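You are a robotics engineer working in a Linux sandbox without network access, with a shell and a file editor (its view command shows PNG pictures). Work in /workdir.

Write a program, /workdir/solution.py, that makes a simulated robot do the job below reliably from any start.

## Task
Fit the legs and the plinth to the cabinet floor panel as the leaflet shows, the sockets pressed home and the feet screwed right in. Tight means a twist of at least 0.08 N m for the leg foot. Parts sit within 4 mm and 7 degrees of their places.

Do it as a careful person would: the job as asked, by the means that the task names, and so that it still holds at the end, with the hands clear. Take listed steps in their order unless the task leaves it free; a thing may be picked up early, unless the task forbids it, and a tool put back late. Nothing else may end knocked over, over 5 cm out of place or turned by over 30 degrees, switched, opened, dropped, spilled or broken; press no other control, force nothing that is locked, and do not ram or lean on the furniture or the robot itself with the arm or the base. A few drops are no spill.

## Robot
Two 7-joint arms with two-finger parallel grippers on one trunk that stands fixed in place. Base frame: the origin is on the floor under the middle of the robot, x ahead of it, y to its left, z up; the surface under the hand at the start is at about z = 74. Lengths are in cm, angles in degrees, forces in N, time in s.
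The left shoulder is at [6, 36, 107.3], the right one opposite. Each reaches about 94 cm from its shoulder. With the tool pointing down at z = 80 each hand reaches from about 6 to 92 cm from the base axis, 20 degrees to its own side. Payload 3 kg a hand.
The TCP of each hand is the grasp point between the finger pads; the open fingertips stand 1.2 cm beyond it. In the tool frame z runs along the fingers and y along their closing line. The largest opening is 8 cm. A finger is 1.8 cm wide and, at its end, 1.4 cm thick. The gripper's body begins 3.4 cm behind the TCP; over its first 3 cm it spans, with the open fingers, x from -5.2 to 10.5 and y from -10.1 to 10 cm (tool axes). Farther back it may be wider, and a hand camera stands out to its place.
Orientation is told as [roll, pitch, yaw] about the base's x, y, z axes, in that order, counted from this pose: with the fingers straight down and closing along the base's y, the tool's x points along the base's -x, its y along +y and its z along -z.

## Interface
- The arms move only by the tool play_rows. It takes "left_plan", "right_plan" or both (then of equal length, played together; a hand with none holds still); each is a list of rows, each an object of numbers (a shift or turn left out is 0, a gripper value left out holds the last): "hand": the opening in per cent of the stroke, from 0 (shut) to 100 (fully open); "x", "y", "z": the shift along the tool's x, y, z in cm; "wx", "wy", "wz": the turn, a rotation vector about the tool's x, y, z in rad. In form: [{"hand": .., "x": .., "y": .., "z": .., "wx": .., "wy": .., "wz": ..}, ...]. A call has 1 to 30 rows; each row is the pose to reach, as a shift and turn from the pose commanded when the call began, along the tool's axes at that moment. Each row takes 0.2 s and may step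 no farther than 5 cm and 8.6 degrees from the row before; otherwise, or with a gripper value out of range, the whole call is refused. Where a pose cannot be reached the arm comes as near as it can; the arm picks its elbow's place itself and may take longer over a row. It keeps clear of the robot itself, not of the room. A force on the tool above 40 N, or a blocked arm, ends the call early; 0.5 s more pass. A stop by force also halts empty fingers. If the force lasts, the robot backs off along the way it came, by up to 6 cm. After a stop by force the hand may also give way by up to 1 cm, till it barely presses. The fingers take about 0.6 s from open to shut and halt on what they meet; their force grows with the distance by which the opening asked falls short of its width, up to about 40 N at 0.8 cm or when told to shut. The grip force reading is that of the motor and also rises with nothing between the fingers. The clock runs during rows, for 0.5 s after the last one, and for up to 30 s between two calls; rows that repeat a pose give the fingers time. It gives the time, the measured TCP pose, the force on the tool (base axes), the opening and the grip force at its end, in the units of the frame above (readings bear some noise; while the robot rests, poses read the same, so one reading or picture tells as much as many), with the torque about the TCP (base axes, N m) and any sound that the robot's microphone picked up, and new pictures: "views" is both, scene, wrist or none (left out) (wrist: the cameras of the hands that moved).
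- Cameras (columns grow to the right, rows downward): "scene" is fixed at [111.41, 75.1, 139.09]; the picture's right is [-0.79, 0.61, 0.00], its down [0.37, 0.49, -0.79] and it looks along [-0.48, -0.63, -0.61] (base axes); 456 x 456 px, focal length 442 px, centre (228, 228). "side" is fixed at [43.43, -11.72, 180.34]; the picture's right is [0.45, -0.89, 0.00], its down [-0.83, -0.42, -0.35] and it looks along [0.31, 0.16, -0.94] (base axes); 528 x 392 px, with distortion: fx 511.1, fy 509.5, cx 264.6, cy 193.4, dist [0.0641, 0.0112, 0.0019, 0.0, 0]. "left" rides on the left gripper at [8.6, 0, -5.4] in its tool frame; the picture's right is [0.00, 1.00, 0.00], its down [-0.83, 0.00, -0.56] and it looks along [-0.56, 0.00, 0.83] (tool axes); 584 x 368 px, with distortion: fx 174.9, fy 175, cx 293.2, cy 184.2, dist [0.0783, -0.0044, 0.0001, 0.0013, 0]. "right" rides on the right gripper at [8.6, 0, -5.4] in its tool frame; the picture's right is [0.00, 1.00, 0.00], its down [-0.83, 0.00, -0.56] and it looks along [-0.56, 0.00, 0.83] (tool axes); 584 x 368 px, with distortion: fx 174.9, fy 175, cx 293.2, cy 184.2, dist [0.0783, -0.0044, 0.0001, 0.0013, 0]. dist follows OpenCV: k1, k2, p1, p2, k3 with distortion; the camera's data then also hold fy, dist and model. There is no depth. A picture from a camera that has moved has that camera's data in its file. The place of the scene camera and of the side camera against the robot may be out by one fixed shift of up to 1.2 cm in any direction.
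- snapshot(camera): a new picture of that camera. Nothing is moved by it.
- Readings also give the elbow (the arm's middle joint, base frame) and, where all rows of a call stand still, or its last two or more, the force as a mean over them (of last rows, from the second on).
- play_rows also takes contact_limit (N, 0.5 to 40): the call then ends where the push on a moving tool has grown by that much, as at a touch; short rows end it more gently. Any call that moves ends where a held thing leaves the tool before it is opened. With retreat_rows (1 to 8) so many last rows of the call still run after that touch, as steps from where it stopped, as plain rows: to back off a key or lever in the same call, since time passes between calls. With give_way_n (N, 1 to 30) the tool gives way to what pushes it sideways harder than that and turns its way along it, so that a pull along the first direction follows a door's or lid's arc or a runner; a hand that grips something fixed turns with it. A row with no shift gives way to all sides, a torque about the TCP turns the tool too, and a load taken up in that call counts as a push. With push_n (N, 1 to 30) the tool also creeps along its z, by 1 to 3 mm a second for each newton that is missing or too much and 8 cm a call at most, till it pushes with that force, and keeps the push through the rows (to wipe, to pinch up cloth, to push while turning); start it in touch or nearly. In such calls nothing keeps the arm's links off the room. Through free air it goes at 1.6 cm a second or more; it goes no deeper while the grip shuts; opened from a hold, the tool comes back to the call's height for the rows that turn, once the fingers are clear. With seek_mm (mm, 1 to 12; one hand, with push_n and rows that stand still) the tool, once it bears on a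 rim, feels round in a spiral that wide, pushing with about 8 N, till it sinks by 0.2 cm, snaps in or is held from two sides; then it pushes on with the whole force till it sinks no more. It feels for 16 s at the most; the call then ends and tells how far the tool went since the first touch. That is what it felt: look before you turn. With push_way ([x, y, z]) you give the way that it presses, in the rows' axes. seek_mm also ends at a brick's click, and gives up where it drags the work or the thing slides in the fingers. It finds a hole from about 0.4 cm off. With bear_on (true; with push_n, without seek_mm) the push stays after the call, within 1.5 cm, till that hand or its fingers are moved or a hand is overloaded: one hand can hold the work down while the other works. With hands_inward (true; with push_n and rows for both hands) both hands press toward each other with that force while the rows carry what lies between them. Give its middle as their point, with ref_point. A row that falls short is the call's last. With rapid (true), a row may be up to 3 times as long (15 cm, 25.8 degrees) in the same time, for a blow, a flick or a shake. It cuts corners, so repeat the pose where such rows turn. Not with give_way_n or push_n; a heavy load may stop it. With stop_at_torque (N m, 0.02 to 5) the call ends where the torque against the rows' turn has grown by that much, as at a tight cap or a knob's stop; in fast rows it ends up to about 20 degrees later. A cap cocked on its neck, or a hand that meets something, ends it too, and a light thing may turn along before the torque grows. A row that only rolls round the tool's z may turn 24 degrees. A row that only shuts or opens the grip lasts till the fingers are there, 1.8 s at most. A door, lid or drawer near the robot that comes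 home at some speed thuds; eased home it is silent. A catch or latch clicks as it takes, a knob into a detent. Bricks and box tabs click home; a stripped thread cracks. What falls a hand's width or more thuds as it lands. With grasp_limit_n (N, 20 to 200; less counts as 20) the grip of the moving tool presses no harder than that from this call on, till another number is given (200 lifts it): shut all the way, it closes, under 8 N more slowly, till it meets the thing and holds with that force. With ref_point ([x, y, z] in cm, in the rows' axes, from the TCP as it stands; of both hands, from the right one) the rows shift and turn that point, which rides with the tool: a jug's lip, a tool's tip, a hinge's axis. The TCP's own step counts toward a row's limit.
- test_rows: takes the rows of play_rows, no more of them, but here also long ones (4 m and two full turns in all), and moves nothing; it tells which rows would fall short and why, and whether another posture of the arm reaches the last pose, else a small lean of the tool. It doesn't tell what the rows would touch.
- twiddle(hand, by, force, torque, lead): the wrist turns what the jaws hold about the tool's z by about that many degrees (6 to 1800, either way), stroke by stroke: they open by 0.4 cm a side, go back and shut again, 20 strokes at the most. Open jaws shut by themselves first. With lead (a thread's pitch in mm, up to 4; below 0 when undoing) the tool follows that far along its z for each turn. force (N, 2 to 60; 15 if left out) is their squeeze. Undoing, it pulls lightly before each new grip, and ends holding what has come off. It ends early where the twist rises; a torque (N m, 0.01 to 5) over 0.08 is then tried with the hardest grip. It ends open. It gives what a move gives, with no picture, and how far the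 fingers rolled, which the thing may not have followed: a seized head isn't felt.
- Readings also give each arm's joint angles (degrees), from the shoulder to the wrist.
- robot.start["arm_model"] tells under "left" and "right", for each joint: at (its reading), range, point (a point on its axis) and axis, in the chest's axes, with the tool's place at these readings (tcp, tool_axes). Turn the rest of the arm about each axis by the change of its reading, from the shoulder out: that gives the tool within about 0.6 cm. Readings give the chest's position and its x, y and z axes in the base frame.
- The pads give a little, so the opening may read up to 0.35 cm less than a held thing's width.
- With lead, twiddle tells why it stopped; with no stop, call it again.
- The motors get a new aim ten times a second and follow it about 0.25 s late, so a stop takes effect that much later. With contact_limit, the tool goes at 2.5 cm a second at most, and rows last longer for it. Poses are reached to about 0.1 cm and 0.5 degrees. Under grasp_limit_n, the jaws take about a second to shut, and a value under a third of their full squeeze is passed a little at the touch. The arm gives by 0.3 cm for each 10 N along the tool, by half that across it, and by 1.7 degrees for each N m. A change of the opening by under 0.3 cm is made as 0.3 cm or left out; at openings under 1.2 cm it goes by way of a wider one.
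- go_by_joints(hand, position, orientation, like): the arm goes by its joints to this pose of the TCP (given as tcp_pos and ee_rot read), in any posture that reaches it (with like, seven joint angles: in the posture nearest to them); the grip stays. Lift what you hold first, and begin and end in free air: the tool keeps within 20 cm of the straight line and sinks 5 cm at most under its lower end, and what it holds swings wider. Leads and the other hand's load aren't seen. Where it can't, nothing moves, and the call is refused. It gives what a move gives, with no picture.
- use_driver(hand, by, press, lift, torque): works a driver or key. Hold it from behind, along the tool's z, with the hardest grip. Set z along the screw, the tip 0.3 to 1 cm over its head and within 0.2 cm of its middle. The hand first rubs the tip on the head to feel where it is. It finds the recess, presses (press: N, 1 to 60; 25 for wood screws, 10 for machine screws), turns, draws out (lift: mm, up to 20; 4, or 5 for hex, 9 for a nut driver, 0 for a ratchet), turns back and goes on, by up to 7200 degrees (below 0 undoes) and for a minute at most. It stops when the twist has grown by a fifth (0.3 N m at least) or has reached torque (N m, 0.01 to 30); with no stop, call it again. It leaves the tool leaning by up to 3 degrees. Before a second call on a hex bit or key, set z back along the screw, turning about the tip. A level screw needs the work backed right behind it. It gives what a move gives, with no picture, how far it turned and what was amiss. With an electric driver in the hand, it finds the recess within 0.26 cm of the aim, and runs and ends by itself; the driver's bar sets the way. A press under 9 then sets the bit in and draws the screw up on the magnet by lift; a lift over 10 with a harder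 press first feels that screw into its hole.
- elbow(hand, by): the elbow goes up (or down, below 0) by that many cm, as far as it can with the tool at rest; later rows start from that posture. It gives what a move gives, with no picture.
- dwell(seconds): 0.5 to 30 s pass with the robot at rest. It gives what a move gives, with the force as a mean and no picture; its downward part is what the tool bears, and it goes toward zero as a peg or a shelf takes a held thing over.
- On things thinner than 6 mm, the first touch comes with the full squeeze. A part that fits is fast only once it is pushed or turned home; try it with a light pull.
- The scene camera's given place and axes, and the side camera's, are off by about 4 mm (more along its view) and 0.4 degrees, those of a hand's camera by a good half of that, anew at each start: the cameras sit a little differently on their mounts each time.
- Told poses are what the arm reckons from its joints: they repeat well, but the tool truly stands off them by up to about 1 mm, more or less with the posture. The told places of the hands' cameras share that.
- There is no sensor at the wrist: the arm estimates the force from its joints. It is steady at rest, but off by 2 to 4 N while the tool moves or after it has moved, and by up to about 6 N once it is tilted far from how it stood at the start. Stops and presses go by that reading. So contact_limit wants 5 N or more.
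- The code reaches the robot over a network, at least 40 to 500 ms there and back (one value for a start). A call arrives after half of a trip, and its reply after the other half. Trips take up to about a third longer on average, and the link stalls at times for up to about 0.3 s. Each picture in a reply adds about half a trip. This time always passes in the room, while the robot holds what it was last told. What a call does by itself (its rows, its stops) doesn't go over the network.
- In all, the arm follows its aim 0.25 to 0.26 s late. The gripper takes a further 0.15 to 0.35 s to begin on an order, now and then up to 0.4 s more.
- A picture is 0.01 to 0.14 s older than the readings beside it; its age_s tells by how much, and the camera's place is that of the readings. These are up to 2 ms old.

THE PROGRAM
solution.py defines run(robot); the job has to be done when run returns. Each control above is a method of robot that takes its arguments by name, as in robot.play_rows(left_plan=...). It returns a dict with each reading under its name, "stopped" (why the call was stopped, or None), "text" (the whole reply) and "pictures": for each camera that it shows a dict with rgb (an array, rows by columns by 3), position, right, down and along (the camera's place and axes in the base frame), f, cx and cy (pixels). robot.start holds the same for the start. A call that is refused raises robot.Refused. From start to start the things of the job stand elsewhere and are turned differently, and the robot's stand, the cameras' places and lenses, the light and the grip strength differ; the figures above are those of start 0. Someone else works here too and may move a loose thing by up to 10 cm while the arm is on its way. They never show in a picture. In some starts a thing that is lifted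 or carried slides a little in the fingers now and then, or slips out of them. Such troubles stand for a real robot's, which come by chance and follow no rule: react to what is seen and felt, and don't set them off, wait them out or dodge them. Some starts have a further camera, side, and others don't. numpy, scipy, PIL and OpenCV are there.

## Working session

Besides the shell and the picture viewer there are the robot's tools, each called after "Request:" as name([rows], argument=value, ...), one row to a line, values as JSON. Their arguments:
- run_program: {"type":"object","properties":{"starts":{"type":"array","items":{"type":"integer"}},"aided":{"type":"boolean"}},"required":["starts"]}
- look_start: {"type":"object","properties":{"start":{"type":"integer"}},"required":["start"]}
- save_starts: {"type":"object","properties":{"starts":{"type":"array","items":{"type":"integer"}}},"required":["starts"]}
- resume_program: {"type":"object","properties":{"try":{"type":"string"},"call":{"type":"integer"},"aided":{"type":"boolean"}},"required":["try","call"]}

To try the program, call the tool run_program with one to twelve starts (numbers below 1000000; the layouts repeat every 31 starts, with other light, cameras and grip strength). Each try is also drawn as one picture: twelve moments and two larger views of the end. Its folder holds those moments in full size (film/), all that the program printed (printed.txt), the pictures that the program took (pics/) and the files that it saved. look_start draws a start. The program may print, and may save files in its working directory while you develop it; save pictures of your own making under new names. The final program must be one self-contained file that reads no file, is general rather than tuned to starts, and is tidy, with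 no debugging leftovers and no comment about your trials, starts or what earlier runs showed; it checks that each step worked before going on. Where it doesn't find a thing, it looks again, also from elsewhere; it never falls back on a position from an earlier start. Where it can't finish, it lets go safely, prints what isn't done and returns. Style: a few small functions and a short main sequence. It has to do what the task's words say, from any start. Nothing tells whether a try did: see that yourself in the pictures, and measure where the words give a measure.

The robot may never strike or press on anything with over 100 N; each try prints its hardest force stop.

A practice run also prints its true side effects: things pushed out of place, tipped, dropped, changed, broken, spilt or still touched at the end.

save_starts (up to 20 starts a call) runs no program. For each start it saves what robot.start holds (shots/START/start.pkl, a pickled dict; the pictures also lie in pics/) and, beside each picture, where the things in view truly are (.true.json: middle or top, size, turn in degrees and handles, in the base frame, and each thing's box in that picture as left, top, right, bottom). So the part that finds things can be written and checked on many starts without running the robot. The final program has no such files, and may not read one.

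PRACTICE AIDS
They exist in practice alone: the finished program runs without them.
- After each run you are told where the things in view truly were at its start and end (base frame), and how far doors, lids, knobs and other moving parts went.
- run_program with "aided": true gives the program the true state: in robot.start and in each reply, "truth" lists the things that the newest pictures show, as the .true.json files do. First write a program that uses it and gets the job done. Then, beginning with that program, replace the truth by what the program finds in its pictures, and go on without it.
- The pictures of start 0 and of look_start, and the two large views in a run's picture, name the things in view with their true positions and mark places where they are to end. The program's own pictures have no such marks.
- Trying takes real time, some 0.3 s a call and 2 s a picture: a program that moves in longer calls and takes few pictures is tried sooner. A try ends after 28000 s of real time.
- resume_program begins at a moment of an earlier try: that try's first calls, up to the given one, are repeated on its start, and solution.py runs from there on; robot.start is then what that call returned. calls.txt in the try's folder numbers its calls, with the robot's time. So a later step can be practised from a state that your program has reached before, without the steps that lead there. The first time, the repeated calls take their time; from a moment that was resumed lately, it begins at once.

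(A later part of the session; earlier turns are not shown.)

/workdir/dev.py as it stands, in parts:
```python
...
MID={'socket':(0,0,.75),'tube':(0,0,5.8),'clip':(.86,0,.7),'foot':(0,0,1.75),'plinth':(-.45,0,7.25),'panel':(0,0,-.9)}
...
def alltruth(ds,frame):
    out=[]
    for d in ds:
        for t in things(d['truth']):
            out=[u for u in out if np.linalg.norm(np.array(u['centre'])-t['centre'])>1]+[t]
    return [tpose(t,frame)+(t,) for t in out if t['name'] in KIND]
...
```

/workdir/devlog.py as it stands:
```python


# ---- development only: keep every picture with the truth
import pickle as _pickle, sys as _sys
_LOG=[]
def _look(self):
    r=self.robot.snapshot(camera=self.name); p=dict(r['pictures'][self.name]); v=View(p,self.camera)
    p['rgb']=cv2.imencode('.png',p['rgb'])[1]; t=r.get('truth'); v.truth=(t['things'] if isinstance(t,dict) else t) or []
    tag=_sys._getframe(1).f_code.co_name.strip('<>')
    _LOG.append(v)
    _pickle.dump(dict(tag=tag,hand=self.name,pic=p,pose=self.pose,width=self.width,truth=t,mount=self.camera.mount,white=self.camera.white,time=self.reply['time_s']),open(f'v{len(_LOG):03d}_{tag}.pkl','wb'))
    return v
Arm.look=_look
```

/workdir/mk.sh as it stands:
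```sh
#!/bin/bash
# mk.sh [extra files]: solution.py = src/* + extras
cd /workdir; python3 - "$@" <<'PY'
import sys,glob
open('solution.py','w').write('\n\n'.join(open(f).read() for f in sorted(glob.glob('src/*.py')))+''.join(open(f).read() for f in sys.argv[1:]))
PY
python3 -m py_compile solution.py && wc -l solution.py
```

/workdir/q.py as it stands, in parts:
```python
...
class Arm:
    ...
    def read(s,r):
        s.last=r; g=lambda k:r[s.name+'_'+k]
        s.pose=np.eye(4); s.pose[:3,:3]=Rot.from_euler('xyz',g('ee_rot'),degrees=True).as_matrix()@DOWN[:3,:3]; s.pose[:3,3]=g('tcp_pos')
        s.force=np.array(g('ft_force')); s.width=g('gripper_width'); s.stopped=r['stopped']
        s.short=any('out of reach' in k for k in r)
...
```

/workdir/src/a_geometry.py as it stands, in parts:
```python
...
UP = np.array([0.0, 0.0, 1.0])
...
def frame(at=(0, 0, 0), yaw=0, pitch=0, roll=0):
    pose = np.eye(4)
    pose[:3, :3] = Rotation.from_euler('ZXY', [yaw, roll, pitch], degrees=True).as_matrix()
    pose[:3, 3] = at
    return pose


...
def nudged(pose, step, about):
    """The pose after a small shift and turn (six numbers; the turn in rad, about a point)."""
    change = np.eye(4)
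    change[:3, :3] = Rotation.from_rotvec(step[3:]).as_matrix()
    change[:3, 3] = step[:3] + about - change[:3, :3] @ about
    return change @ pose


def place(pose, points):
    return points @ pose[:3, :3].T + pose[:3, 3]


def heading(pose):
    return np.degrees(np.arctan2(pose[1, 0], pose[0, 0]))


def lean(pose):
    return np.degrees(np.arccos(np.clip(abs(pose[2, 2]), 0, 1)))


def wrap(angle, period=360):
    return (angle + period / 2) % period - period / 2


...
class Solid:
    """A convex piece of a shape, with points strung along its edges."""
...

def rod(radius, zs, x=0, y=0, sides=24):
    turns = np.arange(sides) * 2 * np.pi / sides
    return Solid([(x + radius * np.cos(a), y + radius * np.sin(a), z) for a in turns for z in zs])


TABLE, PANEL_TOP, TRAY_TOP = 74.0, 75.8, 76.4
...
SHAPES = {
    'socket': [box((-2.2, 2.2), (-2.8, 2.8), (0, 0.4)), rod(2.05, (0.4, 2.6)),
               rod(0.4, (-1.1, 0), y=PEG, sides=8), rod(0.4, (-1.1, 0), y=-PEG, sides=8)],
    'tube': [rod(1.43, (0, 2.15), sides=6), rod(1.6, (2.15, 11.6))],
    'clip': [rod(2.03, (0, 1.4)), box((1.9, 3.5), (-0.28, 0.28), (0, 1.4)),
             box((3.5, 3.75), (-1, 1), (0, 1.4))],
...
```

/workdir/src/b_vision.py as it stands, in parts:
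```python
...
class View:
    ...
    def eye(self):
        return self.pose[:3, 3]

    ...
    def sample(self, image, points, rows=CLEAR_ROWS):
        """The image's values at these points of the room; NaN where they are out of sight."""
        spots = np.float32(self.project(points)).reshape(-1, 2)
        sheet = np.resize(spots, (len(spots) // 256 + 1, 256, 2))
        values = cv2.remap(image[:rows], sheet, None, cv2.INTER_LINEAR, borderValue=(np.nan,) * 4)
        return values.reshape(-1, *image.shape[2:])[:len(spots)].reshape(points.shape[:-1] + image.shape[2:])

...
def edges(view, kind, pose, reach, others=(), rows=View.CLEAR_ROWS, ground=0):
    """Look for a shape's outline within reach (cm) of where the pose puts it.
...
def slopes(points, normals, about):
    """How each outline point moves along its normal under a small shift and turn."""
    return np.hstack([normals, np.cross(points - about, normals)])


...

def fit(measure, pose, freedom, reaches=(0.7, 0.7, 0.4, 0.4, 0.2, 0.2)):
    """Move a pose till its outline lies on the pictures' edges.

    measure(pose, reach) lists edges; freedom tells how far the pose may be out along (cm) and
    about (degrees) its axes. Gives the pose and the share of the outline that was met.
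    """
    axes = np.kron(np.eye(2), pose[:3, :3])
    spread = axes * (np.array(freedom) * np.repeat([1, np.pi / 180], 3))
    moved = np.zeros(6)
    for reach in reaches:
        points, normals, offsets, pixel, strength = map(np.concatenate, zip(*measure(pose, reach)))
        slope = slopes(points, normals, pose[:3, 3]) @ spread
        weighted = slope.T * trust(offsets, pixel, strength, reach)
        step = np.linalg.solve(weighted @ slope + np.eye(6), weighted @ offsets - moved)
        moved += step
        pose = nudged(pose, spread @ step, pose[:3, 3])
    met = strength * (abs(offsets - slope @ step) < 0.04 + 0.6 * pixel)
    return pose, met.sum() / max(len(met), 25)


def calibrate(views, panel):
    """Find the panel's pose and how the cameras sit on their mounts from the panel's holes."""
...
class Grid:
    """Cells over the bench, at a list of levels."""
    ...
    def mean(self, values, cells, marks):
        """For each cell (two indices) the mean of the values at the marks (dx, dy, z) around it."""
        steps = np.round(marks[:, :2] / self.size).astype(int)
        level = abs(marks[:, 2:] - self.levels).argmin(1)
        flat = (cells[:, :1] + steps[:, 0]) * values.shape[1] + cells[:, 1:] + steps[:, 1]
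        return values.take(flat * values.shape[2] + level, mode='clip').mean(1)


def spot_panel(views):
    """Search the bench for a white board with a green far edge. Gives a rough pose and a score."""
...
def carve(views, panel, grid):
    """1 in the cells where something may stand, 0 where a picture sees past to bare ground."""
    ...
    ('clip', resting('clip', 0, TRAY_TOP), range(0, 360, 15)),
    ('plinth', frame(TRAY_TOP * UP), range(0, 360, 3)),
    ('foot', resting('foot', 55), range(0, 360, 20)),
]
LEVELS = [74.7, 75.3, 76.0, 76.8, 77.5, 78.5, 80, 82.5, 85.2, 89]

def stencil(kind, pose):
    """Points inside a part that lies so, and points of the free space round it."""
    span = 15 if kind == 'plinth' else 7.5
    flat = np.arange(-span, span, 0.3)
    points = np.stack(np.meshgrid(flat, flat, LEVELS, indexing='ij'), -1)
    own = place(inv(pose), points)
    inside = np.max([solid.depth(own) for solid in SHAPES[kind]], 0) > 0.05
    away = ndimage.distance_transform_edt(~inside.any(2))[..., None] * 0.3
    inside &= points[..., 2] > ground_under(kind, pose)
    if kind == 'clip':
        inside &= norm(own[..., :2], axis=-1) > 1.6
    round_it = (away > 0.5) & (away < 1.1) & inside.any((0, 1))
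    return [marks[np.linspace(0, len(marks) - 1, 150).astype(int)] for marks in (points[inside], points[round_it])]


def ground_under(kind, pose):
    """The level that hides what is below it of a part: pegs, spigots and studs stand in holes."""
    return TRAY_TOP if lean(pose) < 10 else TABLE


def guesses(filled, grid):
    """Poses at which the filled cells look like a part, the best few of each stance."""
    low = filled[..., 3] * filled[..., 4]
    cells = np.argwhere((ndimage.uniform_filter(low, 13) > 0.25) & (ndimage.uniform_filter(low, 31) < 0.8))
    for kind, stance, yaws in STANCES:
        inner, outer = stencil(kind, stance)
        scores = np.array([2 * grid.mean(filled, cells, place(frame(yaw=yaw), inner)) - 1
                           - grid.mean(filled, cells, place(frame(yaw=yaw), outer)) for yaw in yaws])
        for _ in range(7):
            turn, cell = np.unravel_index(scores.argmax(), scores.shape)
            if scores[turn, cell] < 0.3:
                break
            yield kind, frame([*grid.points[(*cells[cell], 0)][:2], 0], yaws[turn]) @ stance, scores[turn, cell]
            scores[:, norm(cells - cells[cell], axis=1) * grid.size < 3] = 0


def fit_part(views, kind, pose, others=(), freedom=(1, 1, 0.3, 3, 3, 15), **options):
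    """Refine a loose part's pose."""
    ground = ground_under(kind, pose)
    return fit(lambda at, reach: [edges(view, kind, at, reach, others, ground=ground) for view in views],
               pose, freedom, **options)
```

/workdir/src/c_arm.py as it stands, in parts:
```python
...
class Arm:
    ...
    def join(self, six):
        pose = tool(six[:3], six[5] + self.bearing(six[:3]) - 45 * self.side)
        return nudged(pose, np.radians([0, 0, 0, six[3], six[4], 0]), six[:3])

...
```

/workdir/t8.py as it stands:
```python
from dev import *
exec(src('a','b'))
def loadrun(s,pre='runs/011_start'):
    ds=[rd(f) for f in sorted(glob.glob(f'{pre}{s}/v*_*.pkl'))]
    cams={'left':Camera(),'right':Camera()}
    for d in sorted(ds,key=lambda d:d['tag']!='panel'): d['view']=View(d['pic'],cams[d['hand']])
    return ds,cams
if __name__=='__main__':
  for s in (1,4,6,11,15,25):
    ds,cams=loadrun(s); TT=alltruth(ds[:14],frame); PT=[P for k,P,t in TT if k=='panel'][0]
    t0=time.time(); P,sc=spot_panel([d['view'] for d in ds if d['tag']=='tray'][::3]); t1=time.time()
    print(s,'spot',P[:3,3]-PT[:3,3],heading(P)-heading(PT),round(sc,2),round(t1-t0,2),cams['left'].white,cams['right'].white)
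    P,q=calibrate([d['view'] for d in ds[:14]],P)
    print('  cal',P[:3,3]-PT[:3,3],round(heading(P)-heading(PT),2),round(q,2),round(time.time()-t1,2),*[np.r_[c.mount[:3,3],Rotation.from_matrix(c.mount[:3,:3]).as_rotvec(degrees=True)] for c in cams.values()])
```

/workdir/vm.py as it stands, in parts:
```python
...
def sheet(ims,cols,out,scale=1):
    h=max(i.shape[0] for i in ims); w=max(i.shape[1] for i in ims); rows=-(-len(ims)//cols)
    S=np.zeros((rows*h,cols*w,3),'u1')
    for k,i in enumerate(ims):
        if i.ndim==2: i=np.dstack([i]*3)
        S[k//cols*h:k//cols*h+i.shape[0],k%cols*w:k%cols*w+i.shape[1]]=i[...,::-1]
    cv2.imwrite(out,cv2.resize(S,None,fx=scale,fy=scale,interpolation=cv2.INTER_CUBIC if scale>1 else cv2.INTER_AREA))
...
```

View /workdir/v/a.png

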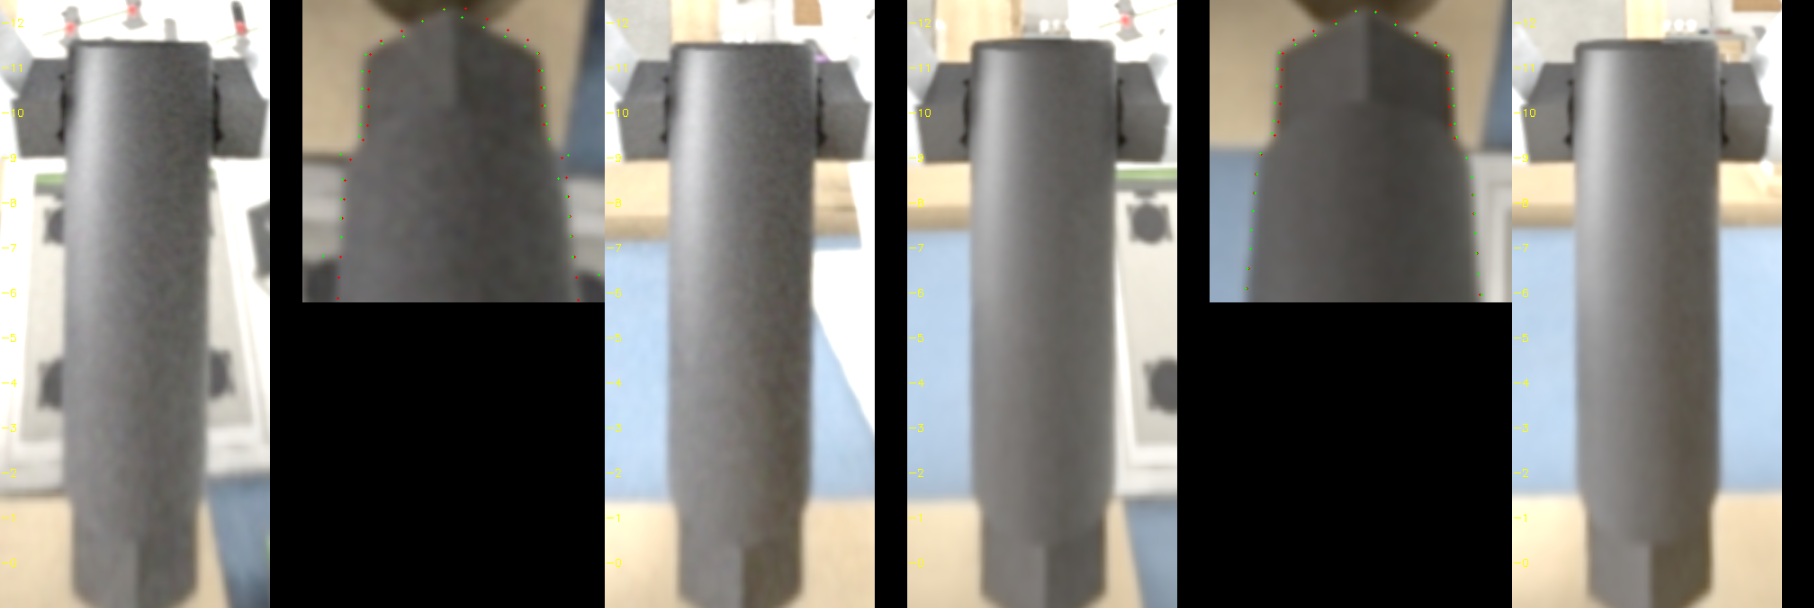

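```bash
cd /workdir && python3 - <<'EOF'
s=open('src/b_vision.py').read()
s=s.replace('''def fit(measure, pose, freedom, reaches=(0.7, 0.7, 0.4, 0.4, 0.2, 0.2)):
    """Move a pose till its outline lies on the pictures' edges.

    measure(pose, reach) lists edges; freedom tells how far the pose may be out along (cm) and
    about (degrees) its axes. Gives the pose and the share of the outline that was met.
    """
    axes = np.kron(np.eye(2), pose[:3, :3])
    spread = axes * (np.array(freedom) * np.repeat([1, np.pi / 180], 3))
    moved = np.zeros(6)
    for reach in reaches:
        points, normals, offsets, pixel, strength = map(np.concatenate, zip(*measure(pose, reach)))
        slope = slopes(points, normals, pose[:3, 3]) @ spread
''','''def fit(measure, pose, freedom, pivot=None, reaches=(0.7, 0.7, 0.4, 0.4, 0.2, 0.2)):
    """Move a pose till its outline lies on the pictures' edges.

    measure(pose, reach) lists edges; freedom tells how far the pose may be out along (cm) and
    about (degrees) the axes of the pivot. Gives the pose and the share of the outline that is met.
    """
    pivot = frame(pose[:3, 3]) if pivot is None else pivot
    spread = np.kron(np.eye(2), pivot[:3, :3]) * np.r_[freedom[:3], np.radians(freedom[3:])]
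    moved = np.zeros(6)
    for reach in reaches:
        points, normals, offsets, pixel, strength = map(np.concatenate, zip(*measure(pose, reach)))
        slope = slopes(points, normals, pivot[:3, 3]) @ spread
''')
s=s.replace("        pose = nudged(pose, spread @ step, pose[:3, 3])\n","        pose = nudged(pose, spread @ step, pivot[:3, 3])\n")
s=s.replace("LEVELS = [74.7, 75.3, 76.0, 76.8, 77.5","LEVELS = [74.7, 75.3, 76.0, 76.7, 77.5")
s=s.replace("range(0, 360, 3)),","range(0, 360, 4)),")
s=s.replace("""    inside &= points[..., 2] > ground_under(kind, pose)
""","""    inside &= points[..., 2] > ground_under(pose)
""").replace("def ground_under(kind, pose):","def ground_under(pose):").replace("ground_under(kind, pose)","ground_under(pose)")
s=s.replace("np.linspace(0, len(marks) - 1, 150)","np.linspace(0, len(marks) - 1, 101)")
s=s.replace("""    cells = np.argwhere((ndimage.uniform_filter(low, 13) > 0.25) & (ndimage.uniform_filter(low, 31) < 0.8))
""","""    cells = np.argwhere((ndimage.uniform_filter(low, 13) > 0.3) & (ndimage.uniform_filter(low, 41) < 0.45))
""")
s=s[:s.index("def fit_part(")]+'''def fit_part(views, kind, pose, others=(), freedom=(1, 1, 0.2, 3, 3, 15)):
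    """Refine a loose part's pose."""
    ground = ground_under(pose)
    return fit(lambda at, reach: [edges(view, kind, at, reach, others, ground=ground) for view in views], pose, freedom)


def middle(kind, pose):
    return place(pose, np.vstack([solid.corners for solid in SHAPES[kind]])).mean(0)


def find_parts(views, panel, wanted, known):
    """Find loose parts, as many of each kind as wanted tells, besides the known ones."""
    def nearest(pose):
        return sorted(views, key=lambda view: norm(view.eye - pose[:3, 3]))[:7]
    grid = Grid(0.3, LEVELS)
    tried = [(kind, *fit_part(nearest(pose), kind, pose, known), score)
             for kind, pose, score in guesses(carve(views, panel, grid), grid) if wanted[kind]]
    found = []
    for kind, pose, quality, score in sorted(tried, key=lambda guess: -guess[2] - guess[3] / 2):
        apart = all(norm((middle(kind, pose) - middle(*other))[:2]) > 3 for other in known + found)
        if apart and quality > 0.5 and sum(other == kind for other, _ in found) < wanted[kind]:
            found.append((kind, pose))
    return [(kind, fit_part(nearest(pose), kind, pose, known + found[:i] + found[i + 1:])[0])
            for i, (kind, pose) in enumerate(found)]
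'''
open('src/b_vision.py','w').write(s)
s=open('src/a_geometry.py').read()
s=s.replace("rod(1.43, (0, 2.15), sides=6)","rod(1.48, (0.05, 2.15), sides=6)")
open('src/a_geometry.py','w').write(s)
EOF
cat > t9.py <<'EOF'
from t8 import *
for s in map(int,sys.argv[1:]):
    ds,cams=loadrun(s,'runs/012_start'); ds=ds[:16]; V=[d['view'] for d in ds]; P,sc=spot_panel(V); P,q=calibrate(V,P); TT=alltruth(ds,frame)
    t0=time.time(); found=find_parts(V,P,dict(socket=4,tube=4,foot=4,clip=2,plinth=1),[]); out={}
    print('==',s,len(found),round(time.time()-t0,1))
    for kind,p2 in found:
        near=sorted(V,key=lambda v:norm(v.eye-p2[:3,3]))[:7]; q=fit_part(near,kind,p2,[f for f in found if f[1] is not p2])[1]
        c=place(p2,np.array(MID[kind],float)); k,T,t=min(TT,key=lambda x:norm(x[2]['centre']-c))
        e=c-t['centre']; ok=k==kind and norm(e)<1 and abs(lean(p2)-t['tilt'])<10
        out.setdefault(kind,[]).append(f"[{q:.2f} "+(f"{e}"+(f" y{wrap(heading(p2)-heading(T),180 if k=='socket' else 360):.0f}" if k not in('tube','foot') else '')+f" l{lean(p2)-t['tilt']:.0f}]" if ok else f"X{k[:4] if norm(e)<3 else ''}]"))
    for k,o in out.items(): print(k,' '.join(o))
EOF
python3 t9.py 0 4 6 25 8 17
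```

```text
== 0 15 6.6
foot [0.98 [0.06 0.02 0.02] l1] [1.00 [ 0.02  0.   -0.03] l0] [0.98 [ 0.02 -0.02  0.01] l0] [0.84 [0.1  0.01 0.06] l0]
socket [1.00 [-0.1   0.    0.05] y0 l1] [1.00 [-0.08  0.09 -0.02] y0 l2] [1.00 [-0.03  0.05  0.05] y0 l1] [1.00 [-0.05  0.05 -0.04] y-0 l1]
tube [0.99 [ 0.01  0.01 -0.18] l0] [0.98 [ 0.03  0.01 -0.18] l0] [0.98 [ 0.07 -0.03 -0.22] l0] [0.96 [ 0.06 -0.03 -0.21] l1]
clip [0.84 [-0.06  0.02 -0.04] y1 l0] [0.81 [-0.13  0.08 -0.01] y-2 l0]
plinth [0.75 [-0.21  0.92 -0.  ] y-180 l0]
== 4 15 6.8
foot [0.96 [ 0.06 -0.03 -0.06] l0] [0.92 [0.13 0.03 0.13] l-2] [0.92 [ 0.02 -0.01 -0.05] l1] [0.79 [0.   0.   0.06] l-2]
socket [0.97 [ 0.05 -0.03 -0.01] y-0 l1] [0.98 [-0.03 -0.05 -0.01] y-1 l1] [0.96 [-0.02 -0.02 -0.03] y-1 l1] [0.93 [ 0.   -0.06 -0.02] y-1 l1]
clip [0.86 [-0.03 -0.12 -0.04] y1 l0] [0.87 [ 0.05 -0.16  0.05] y-1 l0]
tube [0.97 [ 0.07 -0.03 -0.12] l0] [0.89 [ 0.07 -0.   -0.16] l1] [0.92 [ 0.05 -0.01 -0.19] l1] [0.91 [-0.02 -0.05 -0.11] l2]
plinth [0.82 [-0.   -0.13  0.03] y-0 l1]
== 6 14 6.3
foot [0.94 [ 0.02  0.01 -0.1 ] l1] [0.93 [-0.    0.   -0.03] l0] [0.89 [-0.06  0.03  0.21] l0] [0.91 [-0.08 -0.05  0.14] l-4]
socket [1.00 [0.02 0.08 0.04] y1 l2] [1.00 [-0.02  0.08 -0.04] y-0 l1] [0.97 [ 0.04  0.12 -0.02] y1 l2] [0.79 [-0.03  0.1   0.01] y0 l1]
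tube [0.98 [-0.08  0.02 -0.17] l1] [0.90 [-0.05 -0.03 -0.1 ] l1] [0.90 [-0.04 -0.07 -0.22] l1] [0.77 [-0.06 -0.12  0.22] l0]
clip [0.79 [-0.01  0.12 -0.04] y1 l0] [0.78 [ 0.05  0.21 -0.13] y-2 l0]
== 25 14 6.1
foot [0.98 [-0.04  0.02 -0.05] l0] [0.99 [-0.06  0.03 -0.08] l0] [0.97 [-0.08 -0.02 -0.12] l1] [0.93 [-0.07 -0.08 -0.04] l1]
clip [0.88 [ 0.06 -0.06  0.02] y1 l0] [0.88 [ 0.02 -0.04  0.01] y-1 l0]
tube [0.92 [ 0.01 -0.04 -0.15] l1] [0.94 [ 0.08  0.03 -0.2 ] l0] [0.96 [ 0.06 -0.   -0.18] l1]
socket [0.99 [ 0.1   0.11 -0.04] y0 l1] [0.85 [ 0.06  0.11 -0.07] y0 l1] [0.90 [ 0.02  0.1  -0.05] y0 l2] [0.97 [ 0.09  0.11 -0.04] y-0 l1]
plinth [0.79 [ 0.08 -0.02 -0.03] y0 l0]
== 8 14 6.1
foot [0.98 [-0.03  0.   -0.05] l0] [0.97 [-0.08  0.02 -0.06] l0] [0.98 [-0.04 -0.06  0.  ] l1] [0.81 [-0.07 -0.1   0.12] l1]
socket [1.00 [-0.15 -0.02  0.01] y0 l2] [0.98 [-0.07 -0.06 -0.04] y-0 l2] [0.77 [-0.14 -0.05 -0.02] y-0 l0] [0.73 [-0.13 -0.08 -0.01] y-1 l1]
tube [0.99 [-0.07 -0.07 -0.26] l0] [0.94 [-0.01 -0.04 -0.2 ] l0] [0.96 [-0.03 -0.03 -0.24] l0] [1.00 [-0.03 -0.08 -0.24] l1]
clip [0.88 [-0.1  -0.07 -0.06] y-1 l0] [0.62 [-0.18  0.03 -0.06] y-1 l0]
== 17 14 5.6
foot [0.97 [ 0.1  -0.05 -0.02] l0] [0.96 [ 0.11 -0.18  0.14] l-5] [0.92 [ 0.13  0.01 -0.04] l0] [0.92 [ 0.11 -0.05 -0.04] l0]
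socket [0.97 [-0.12 -0.01 -0.01] y-0 l1] [0.96 [-0.12  0.02 -0.02] y-1 l2] [0.91 [-0.12  0.02 -0.  ] y-1 l2] [0.88 [-0.08  0.    0.01] y-1 l2]
tube [0.99 [ 0.16 -0.05 -0.18] l0] [0.99 [ 0.03  0.08 -0.1 ] l0] [1.00 [ 0.12 -0.06 -0.19] l0] [0.95 [ 0.08 -0.07 -0.15] l0]
clip [0.72 [-0.19  0.07 -0.04] y-1 l0]
plinth [0.77 [-0.07 -0.02 -0.  ] y-0 l0]
```

```bash
cd /workdir && cat > t11.py <<'EOF'
from t8 import *
ims=[]
for s in map(int,sys.argv[1:]):
    ds,cams=loadrun(s,'runs/012_start'); ds=ds[:16]; V=[d['view'] for d in ds]; P,sc=spot_panel(V); P,q=calibrate(V,P); TT=alltruth(ds,frame)
    g=Grid(.3,LEVELS); F=carve(V,P,g); low=F[...,3]*F[...,4]
    c=(ndimage.uniform_filter(low, 13) > 0.3) & (ndimage.uniform_filter(low, 41) < 0.45)
    ims+=[(np.dstack([F[...,3],F[...,4],c*.6]).transpose(1,0,2)[::-1]*255).astype('u1'),(np.dstack([F[...,7],F[...,8],F[...,9]]).transpose(1,0,2)[::-1]*255).astype('u1')]
    G=list(guesses(F,g))
    for k,T,t in TT:
        if k in('plinth','tube','clip'):
            m=[(round(float(sc),2),round(float(fit_part(sorted(V,key=lambda v:norm(v.eye-p[:3,3]))[:7],k,p)[1]),2),round(float(norm((p-T)[:2,3])),1)) for kk,p,sc in G if kk==k and norm((p-T)[:2,3])<4]
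            if k=='plinth' or not m or m[0][1]<.6: print(s,k,t['centre'],m)
sheet(ims,8,'v/a.png',1.1)
EOF
python3 t11.py 6 8 25 17
```

```text
6 plinth [74.6, 48.2, 83.6] [(0.52, 0.45, 0.8)]
8 plinth [74.0, 48.4, 83.6] []
25 tube [85.3, -20.1, 80.2] []
25 plinth [69.2, 57.0, 83.6] [(0.42, 0.78, 0.1)]
17 clip [83.0, 31.4, 77.1] []
17 plinth [73.5, 46.3, 83.6] [(0.59, 0.78, 0.3)]
```

View /workdir/v/a.png

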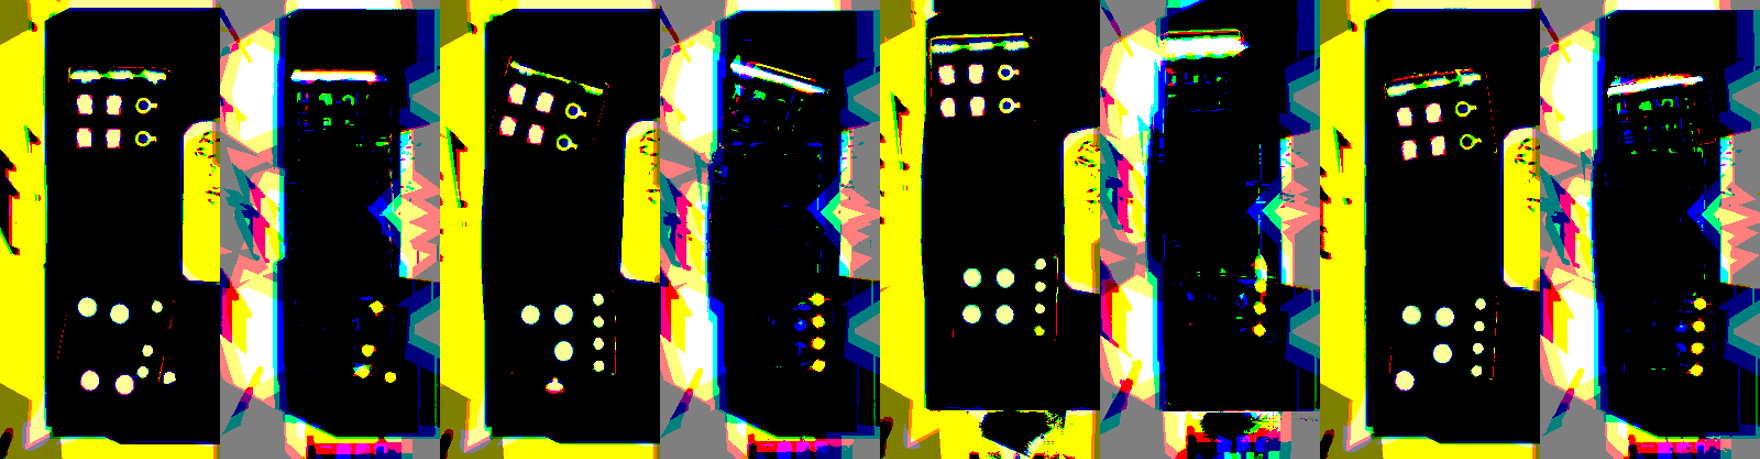

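```bash
cd /workdir && python3 - <<'EOF'
s=open('src/b_vision.py').read()
s=s.replace("""    low = filled[..., 3] * filled[..., 4]
    cells = np.argwhere((ndimage.uniform_filter(low, 13) > 0.3) & (ndimage.uniform_filter(low, 41) < 0.45))
""","""    low = filled[..., 3:7].mean(2)
    unseen = ndimage.maximum_filter(ndimage.uniform_filter(low, 25) > 0.75, 29)
    cells = np.argwhere((ndimage.uniform_filter(low, 11) > 0.1) & ~unseen)
""")
s=s.replace("('plinth', frame(TRAY_TOP * UP), range(0, 360, 4)),","('plinth', frame(TRAY_TOP * UP), range(0, 180, 3)),")
s=s.replace('''    ground = ground_under(pose)
    return fit(lambda at, reach: [edges(view, kind, at, reach, others, ground=ground) for view in views], pose, freedom)
''','''    def measure(at, reach):
        return [edges(view, kind, at, reach, others, ground=ground_under(pose)) for view in views]
    if kind == 'plinth':
        pose = fit(measure, pose, freedom, reaches=(1.5, 1.5, 1, 1))[0]
        pose = max((pose, pose @ frame(yaw=180)), key=lambda at: channel_shine(views, at))
    return fit(measure, pose, freedom)


def channel_shine(views, plinth):
    """How much brighter the plinth is where its metal channels should be than above them."""
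    lips = np.array([(-1.7, side * y, z) for side in (1, -1) for y in (7.8, 9.8) for z in (2.7, 3.7)])
    shine = [view.sample(view.light, place(plinth, lips)) - view.sample(view.light, place(plinth, lips + (0.9, 0, 3.5)))
             for view in views if place(inv(plinth), view.eye)[0] < -6]
    return np.nansum(shine) / (np.isfinite(shine).sum() + 1)
''')
open('src/b_vision.py','w').write(s)
s=open('src/a_geometry.py').read()
s=s.replace('''def rod(radius, zs, x=0, y=0, sides=24):
    turns = np.arange(sides) * 2 * np.pi / sides
    return Solid([(x + radius * np.cos(a), y + radius * np.sin(a), z) for a in turns for z in zs])
''','''def rod(radii, zs, y=0, sides=24):
    turns = np.arange(sides) * 2 * np.pi / sides
    return Solid([(r * np.cos(a), y + r * np.sin(a), z) for a in turns for r, z in np.broadcast(radii, zs)])
''').replace("rod(1.6, (2.15, 11.6))","rod((1.6, 1.6, 1.42), (2.15, 11.4, 11.6))")
open('src/a_geometry.py','w').write(s)
EOF
python3 t9.py 0 4 6 25 8 17 | grep -v -e ^foot -e ^socket
```

```text
== 0 15 7.3
tube [0.97 [ 0.02  0.02 -0.07] l0] [0.99 [ 0.03  0.01 -0.11] l0] [0.97 [ 0.06 -0.02 -0.1 ] l0] [0.97 [ 0.05 -0.03 -0.11] l0]
clip [0.84 [-0.06  0.02 -0.04] y1 l0] [0.81 [-0.13  0.08 -0.01] y-2 l0]
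plinth [0.79 [-0.06  0.04  0.  ] y0 l0]
== 4 14 7.0
tube [1.00 [ 0.06 -0.02 -0.1 ] l0] [0.96 [ 0.11  0.02 -0.14] l0] [0.91 [ 0.05  0.01 -0.13] l0] [0.94 [ 0.04 -0.06 -0.1 ] l1]
clip [0.86 [-0.03 -0.12 -0.04] y1 l0] [0.87 [ 0.05 -0.16  0.05] y-1 l0]
plinth [0.82 [-0.   -0.13  0.04] y-0 l1]
== 6 15 6.7
tube [0.98 [-0.09  0.03 -0.08] l1] [0.93 [-0.07 -0.13  0.05] l1] [0.91 [-0.04 -0.03 -0.05] l1] [0.88 [-0.07 -0.06 -0.11] l0]
clip [0.79 [-0.01  0.12 -0.04] y1 l0] [0.78 [ 0.05  0.21 -0.13] y-2 l0]
plinth [0.80 [-0.06  0.13 -0.05] y-0 l0]
== 25 15 6.1
clip [0.88 [ 0.06 -0.06  0.02] y1 l0] [0.89 [ 0.02 -0.04  0.01] y-1 l0]
tube [0.93 [ 0.06 -0.04 -0.15] l0] [0.98 [ 0.06  0.04 -0.12] l0] [0.94 [ 0.04  0.03 -0.09] l0] [0.96 [ 0.06 -0.01 -0.13] l1]
plinth [0.80 [ 0.08 -0.02 -0.03] y0 l0]
== 8 15 6.2
tube [1.00 [-0.07 -0.06 -0.16] l0] [0.94 [-0.01 -0.03 -0.12] l0] [0.96 [-0.05 -0.05 -0.16] l0] [0.98 [-0.04 -0.08 -0.16] l1]
clip [0.88 [-0.1  -0.07 -0.06] y-1 l0] [0.78 [-0.19  0.03 -0.06] y-1 l0]
plinth [0.78 [-0.11 -0.09  0.02] y-0 l0]
== 17 15 6.3
tube [0.99 [ 0.14 -0.07 -0.07] l0] [0.98 [ 0.03  0.08 -0.05] l0] [1.00 [ 0.11 -0.06 -0.07] l0] [0.97 [ 0.08 -0.04 -0.05] l0]
clip [0.79 [-0.17 -0.01 -0.05] y-0 l1] [0.72 [-0.19  0.07 -0.04] y-1 l0]
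plinth [0.78 [-0.08 -0.02  0.  ] y-0 l0]
```

```bash
cd /workdir && ls src && sed -i 's/ndimage.uniform_filter(low, 25) > 0.75, 29)/ndimage.uniform_filter(low, 25) > 0.85, 17)/' src/b_vision.py && python3 t9.py 0 4 6 25 8 17 | grep -e ^== -e ^foot
```

```text
a_geometry.py
b_vision.py
c_arm.py
== 0 15 8.2
foot [0.98 [0.06 0.02 0.02] l1] [1.00 [ 0.02  0.   -0.03] l0] [0.98 [ 0.02 -0.02  0.01] l0] [0.84 [0.1  0.01 0.06] l0]
== 4 15 8.9
foot [0.96 [ 0.06 -0.03 -0.06] l0] [0.92 [0.13 0.03 0.13] l-2] [0.92 [ 0.02 -0.01 -0.05] l1] [0.79 [0.   0.   0.06] l-2]
== 6 15 9.4
foot [0.94 [ 0.02  0.01 -0.1 ] l1] [0.93 [-0.    0.   -0.03] l0] [0.89 [-0.06  0.03  0.21] l0] [0.91 [-0.08 -0.05  0.14] l-4]
== 25 15 8.3
foot [0.98 [-0.04  0.02 -0.05] l0] [0.99 [-0.06  0.03 -0.08] l0] [0.97 [-0.08 -0.02 -0.12] l1] [0.93 [-0.07 -0.08 -0.04] l1]
== 8 15 7.8
foot [0.98 [-0.03  0.   -0.05] l0] [0.97 [-0.08  0.02 -0.06] l0] [0.98 [-0.04 -0.06  0.  ] l1] [0.81 [-0.07 -0.1   0.12] l1]
== 17 15 8.4
foot [0.97 [ 0.1  -0.05 -0.02] l0] [0.96 [ 0.11 -0.18  0.14] l-5] [0.92 [ 0.13  0.01 -0.04] l0] [0.92 [ 0.11 -0.05 -0.04] l0]
```

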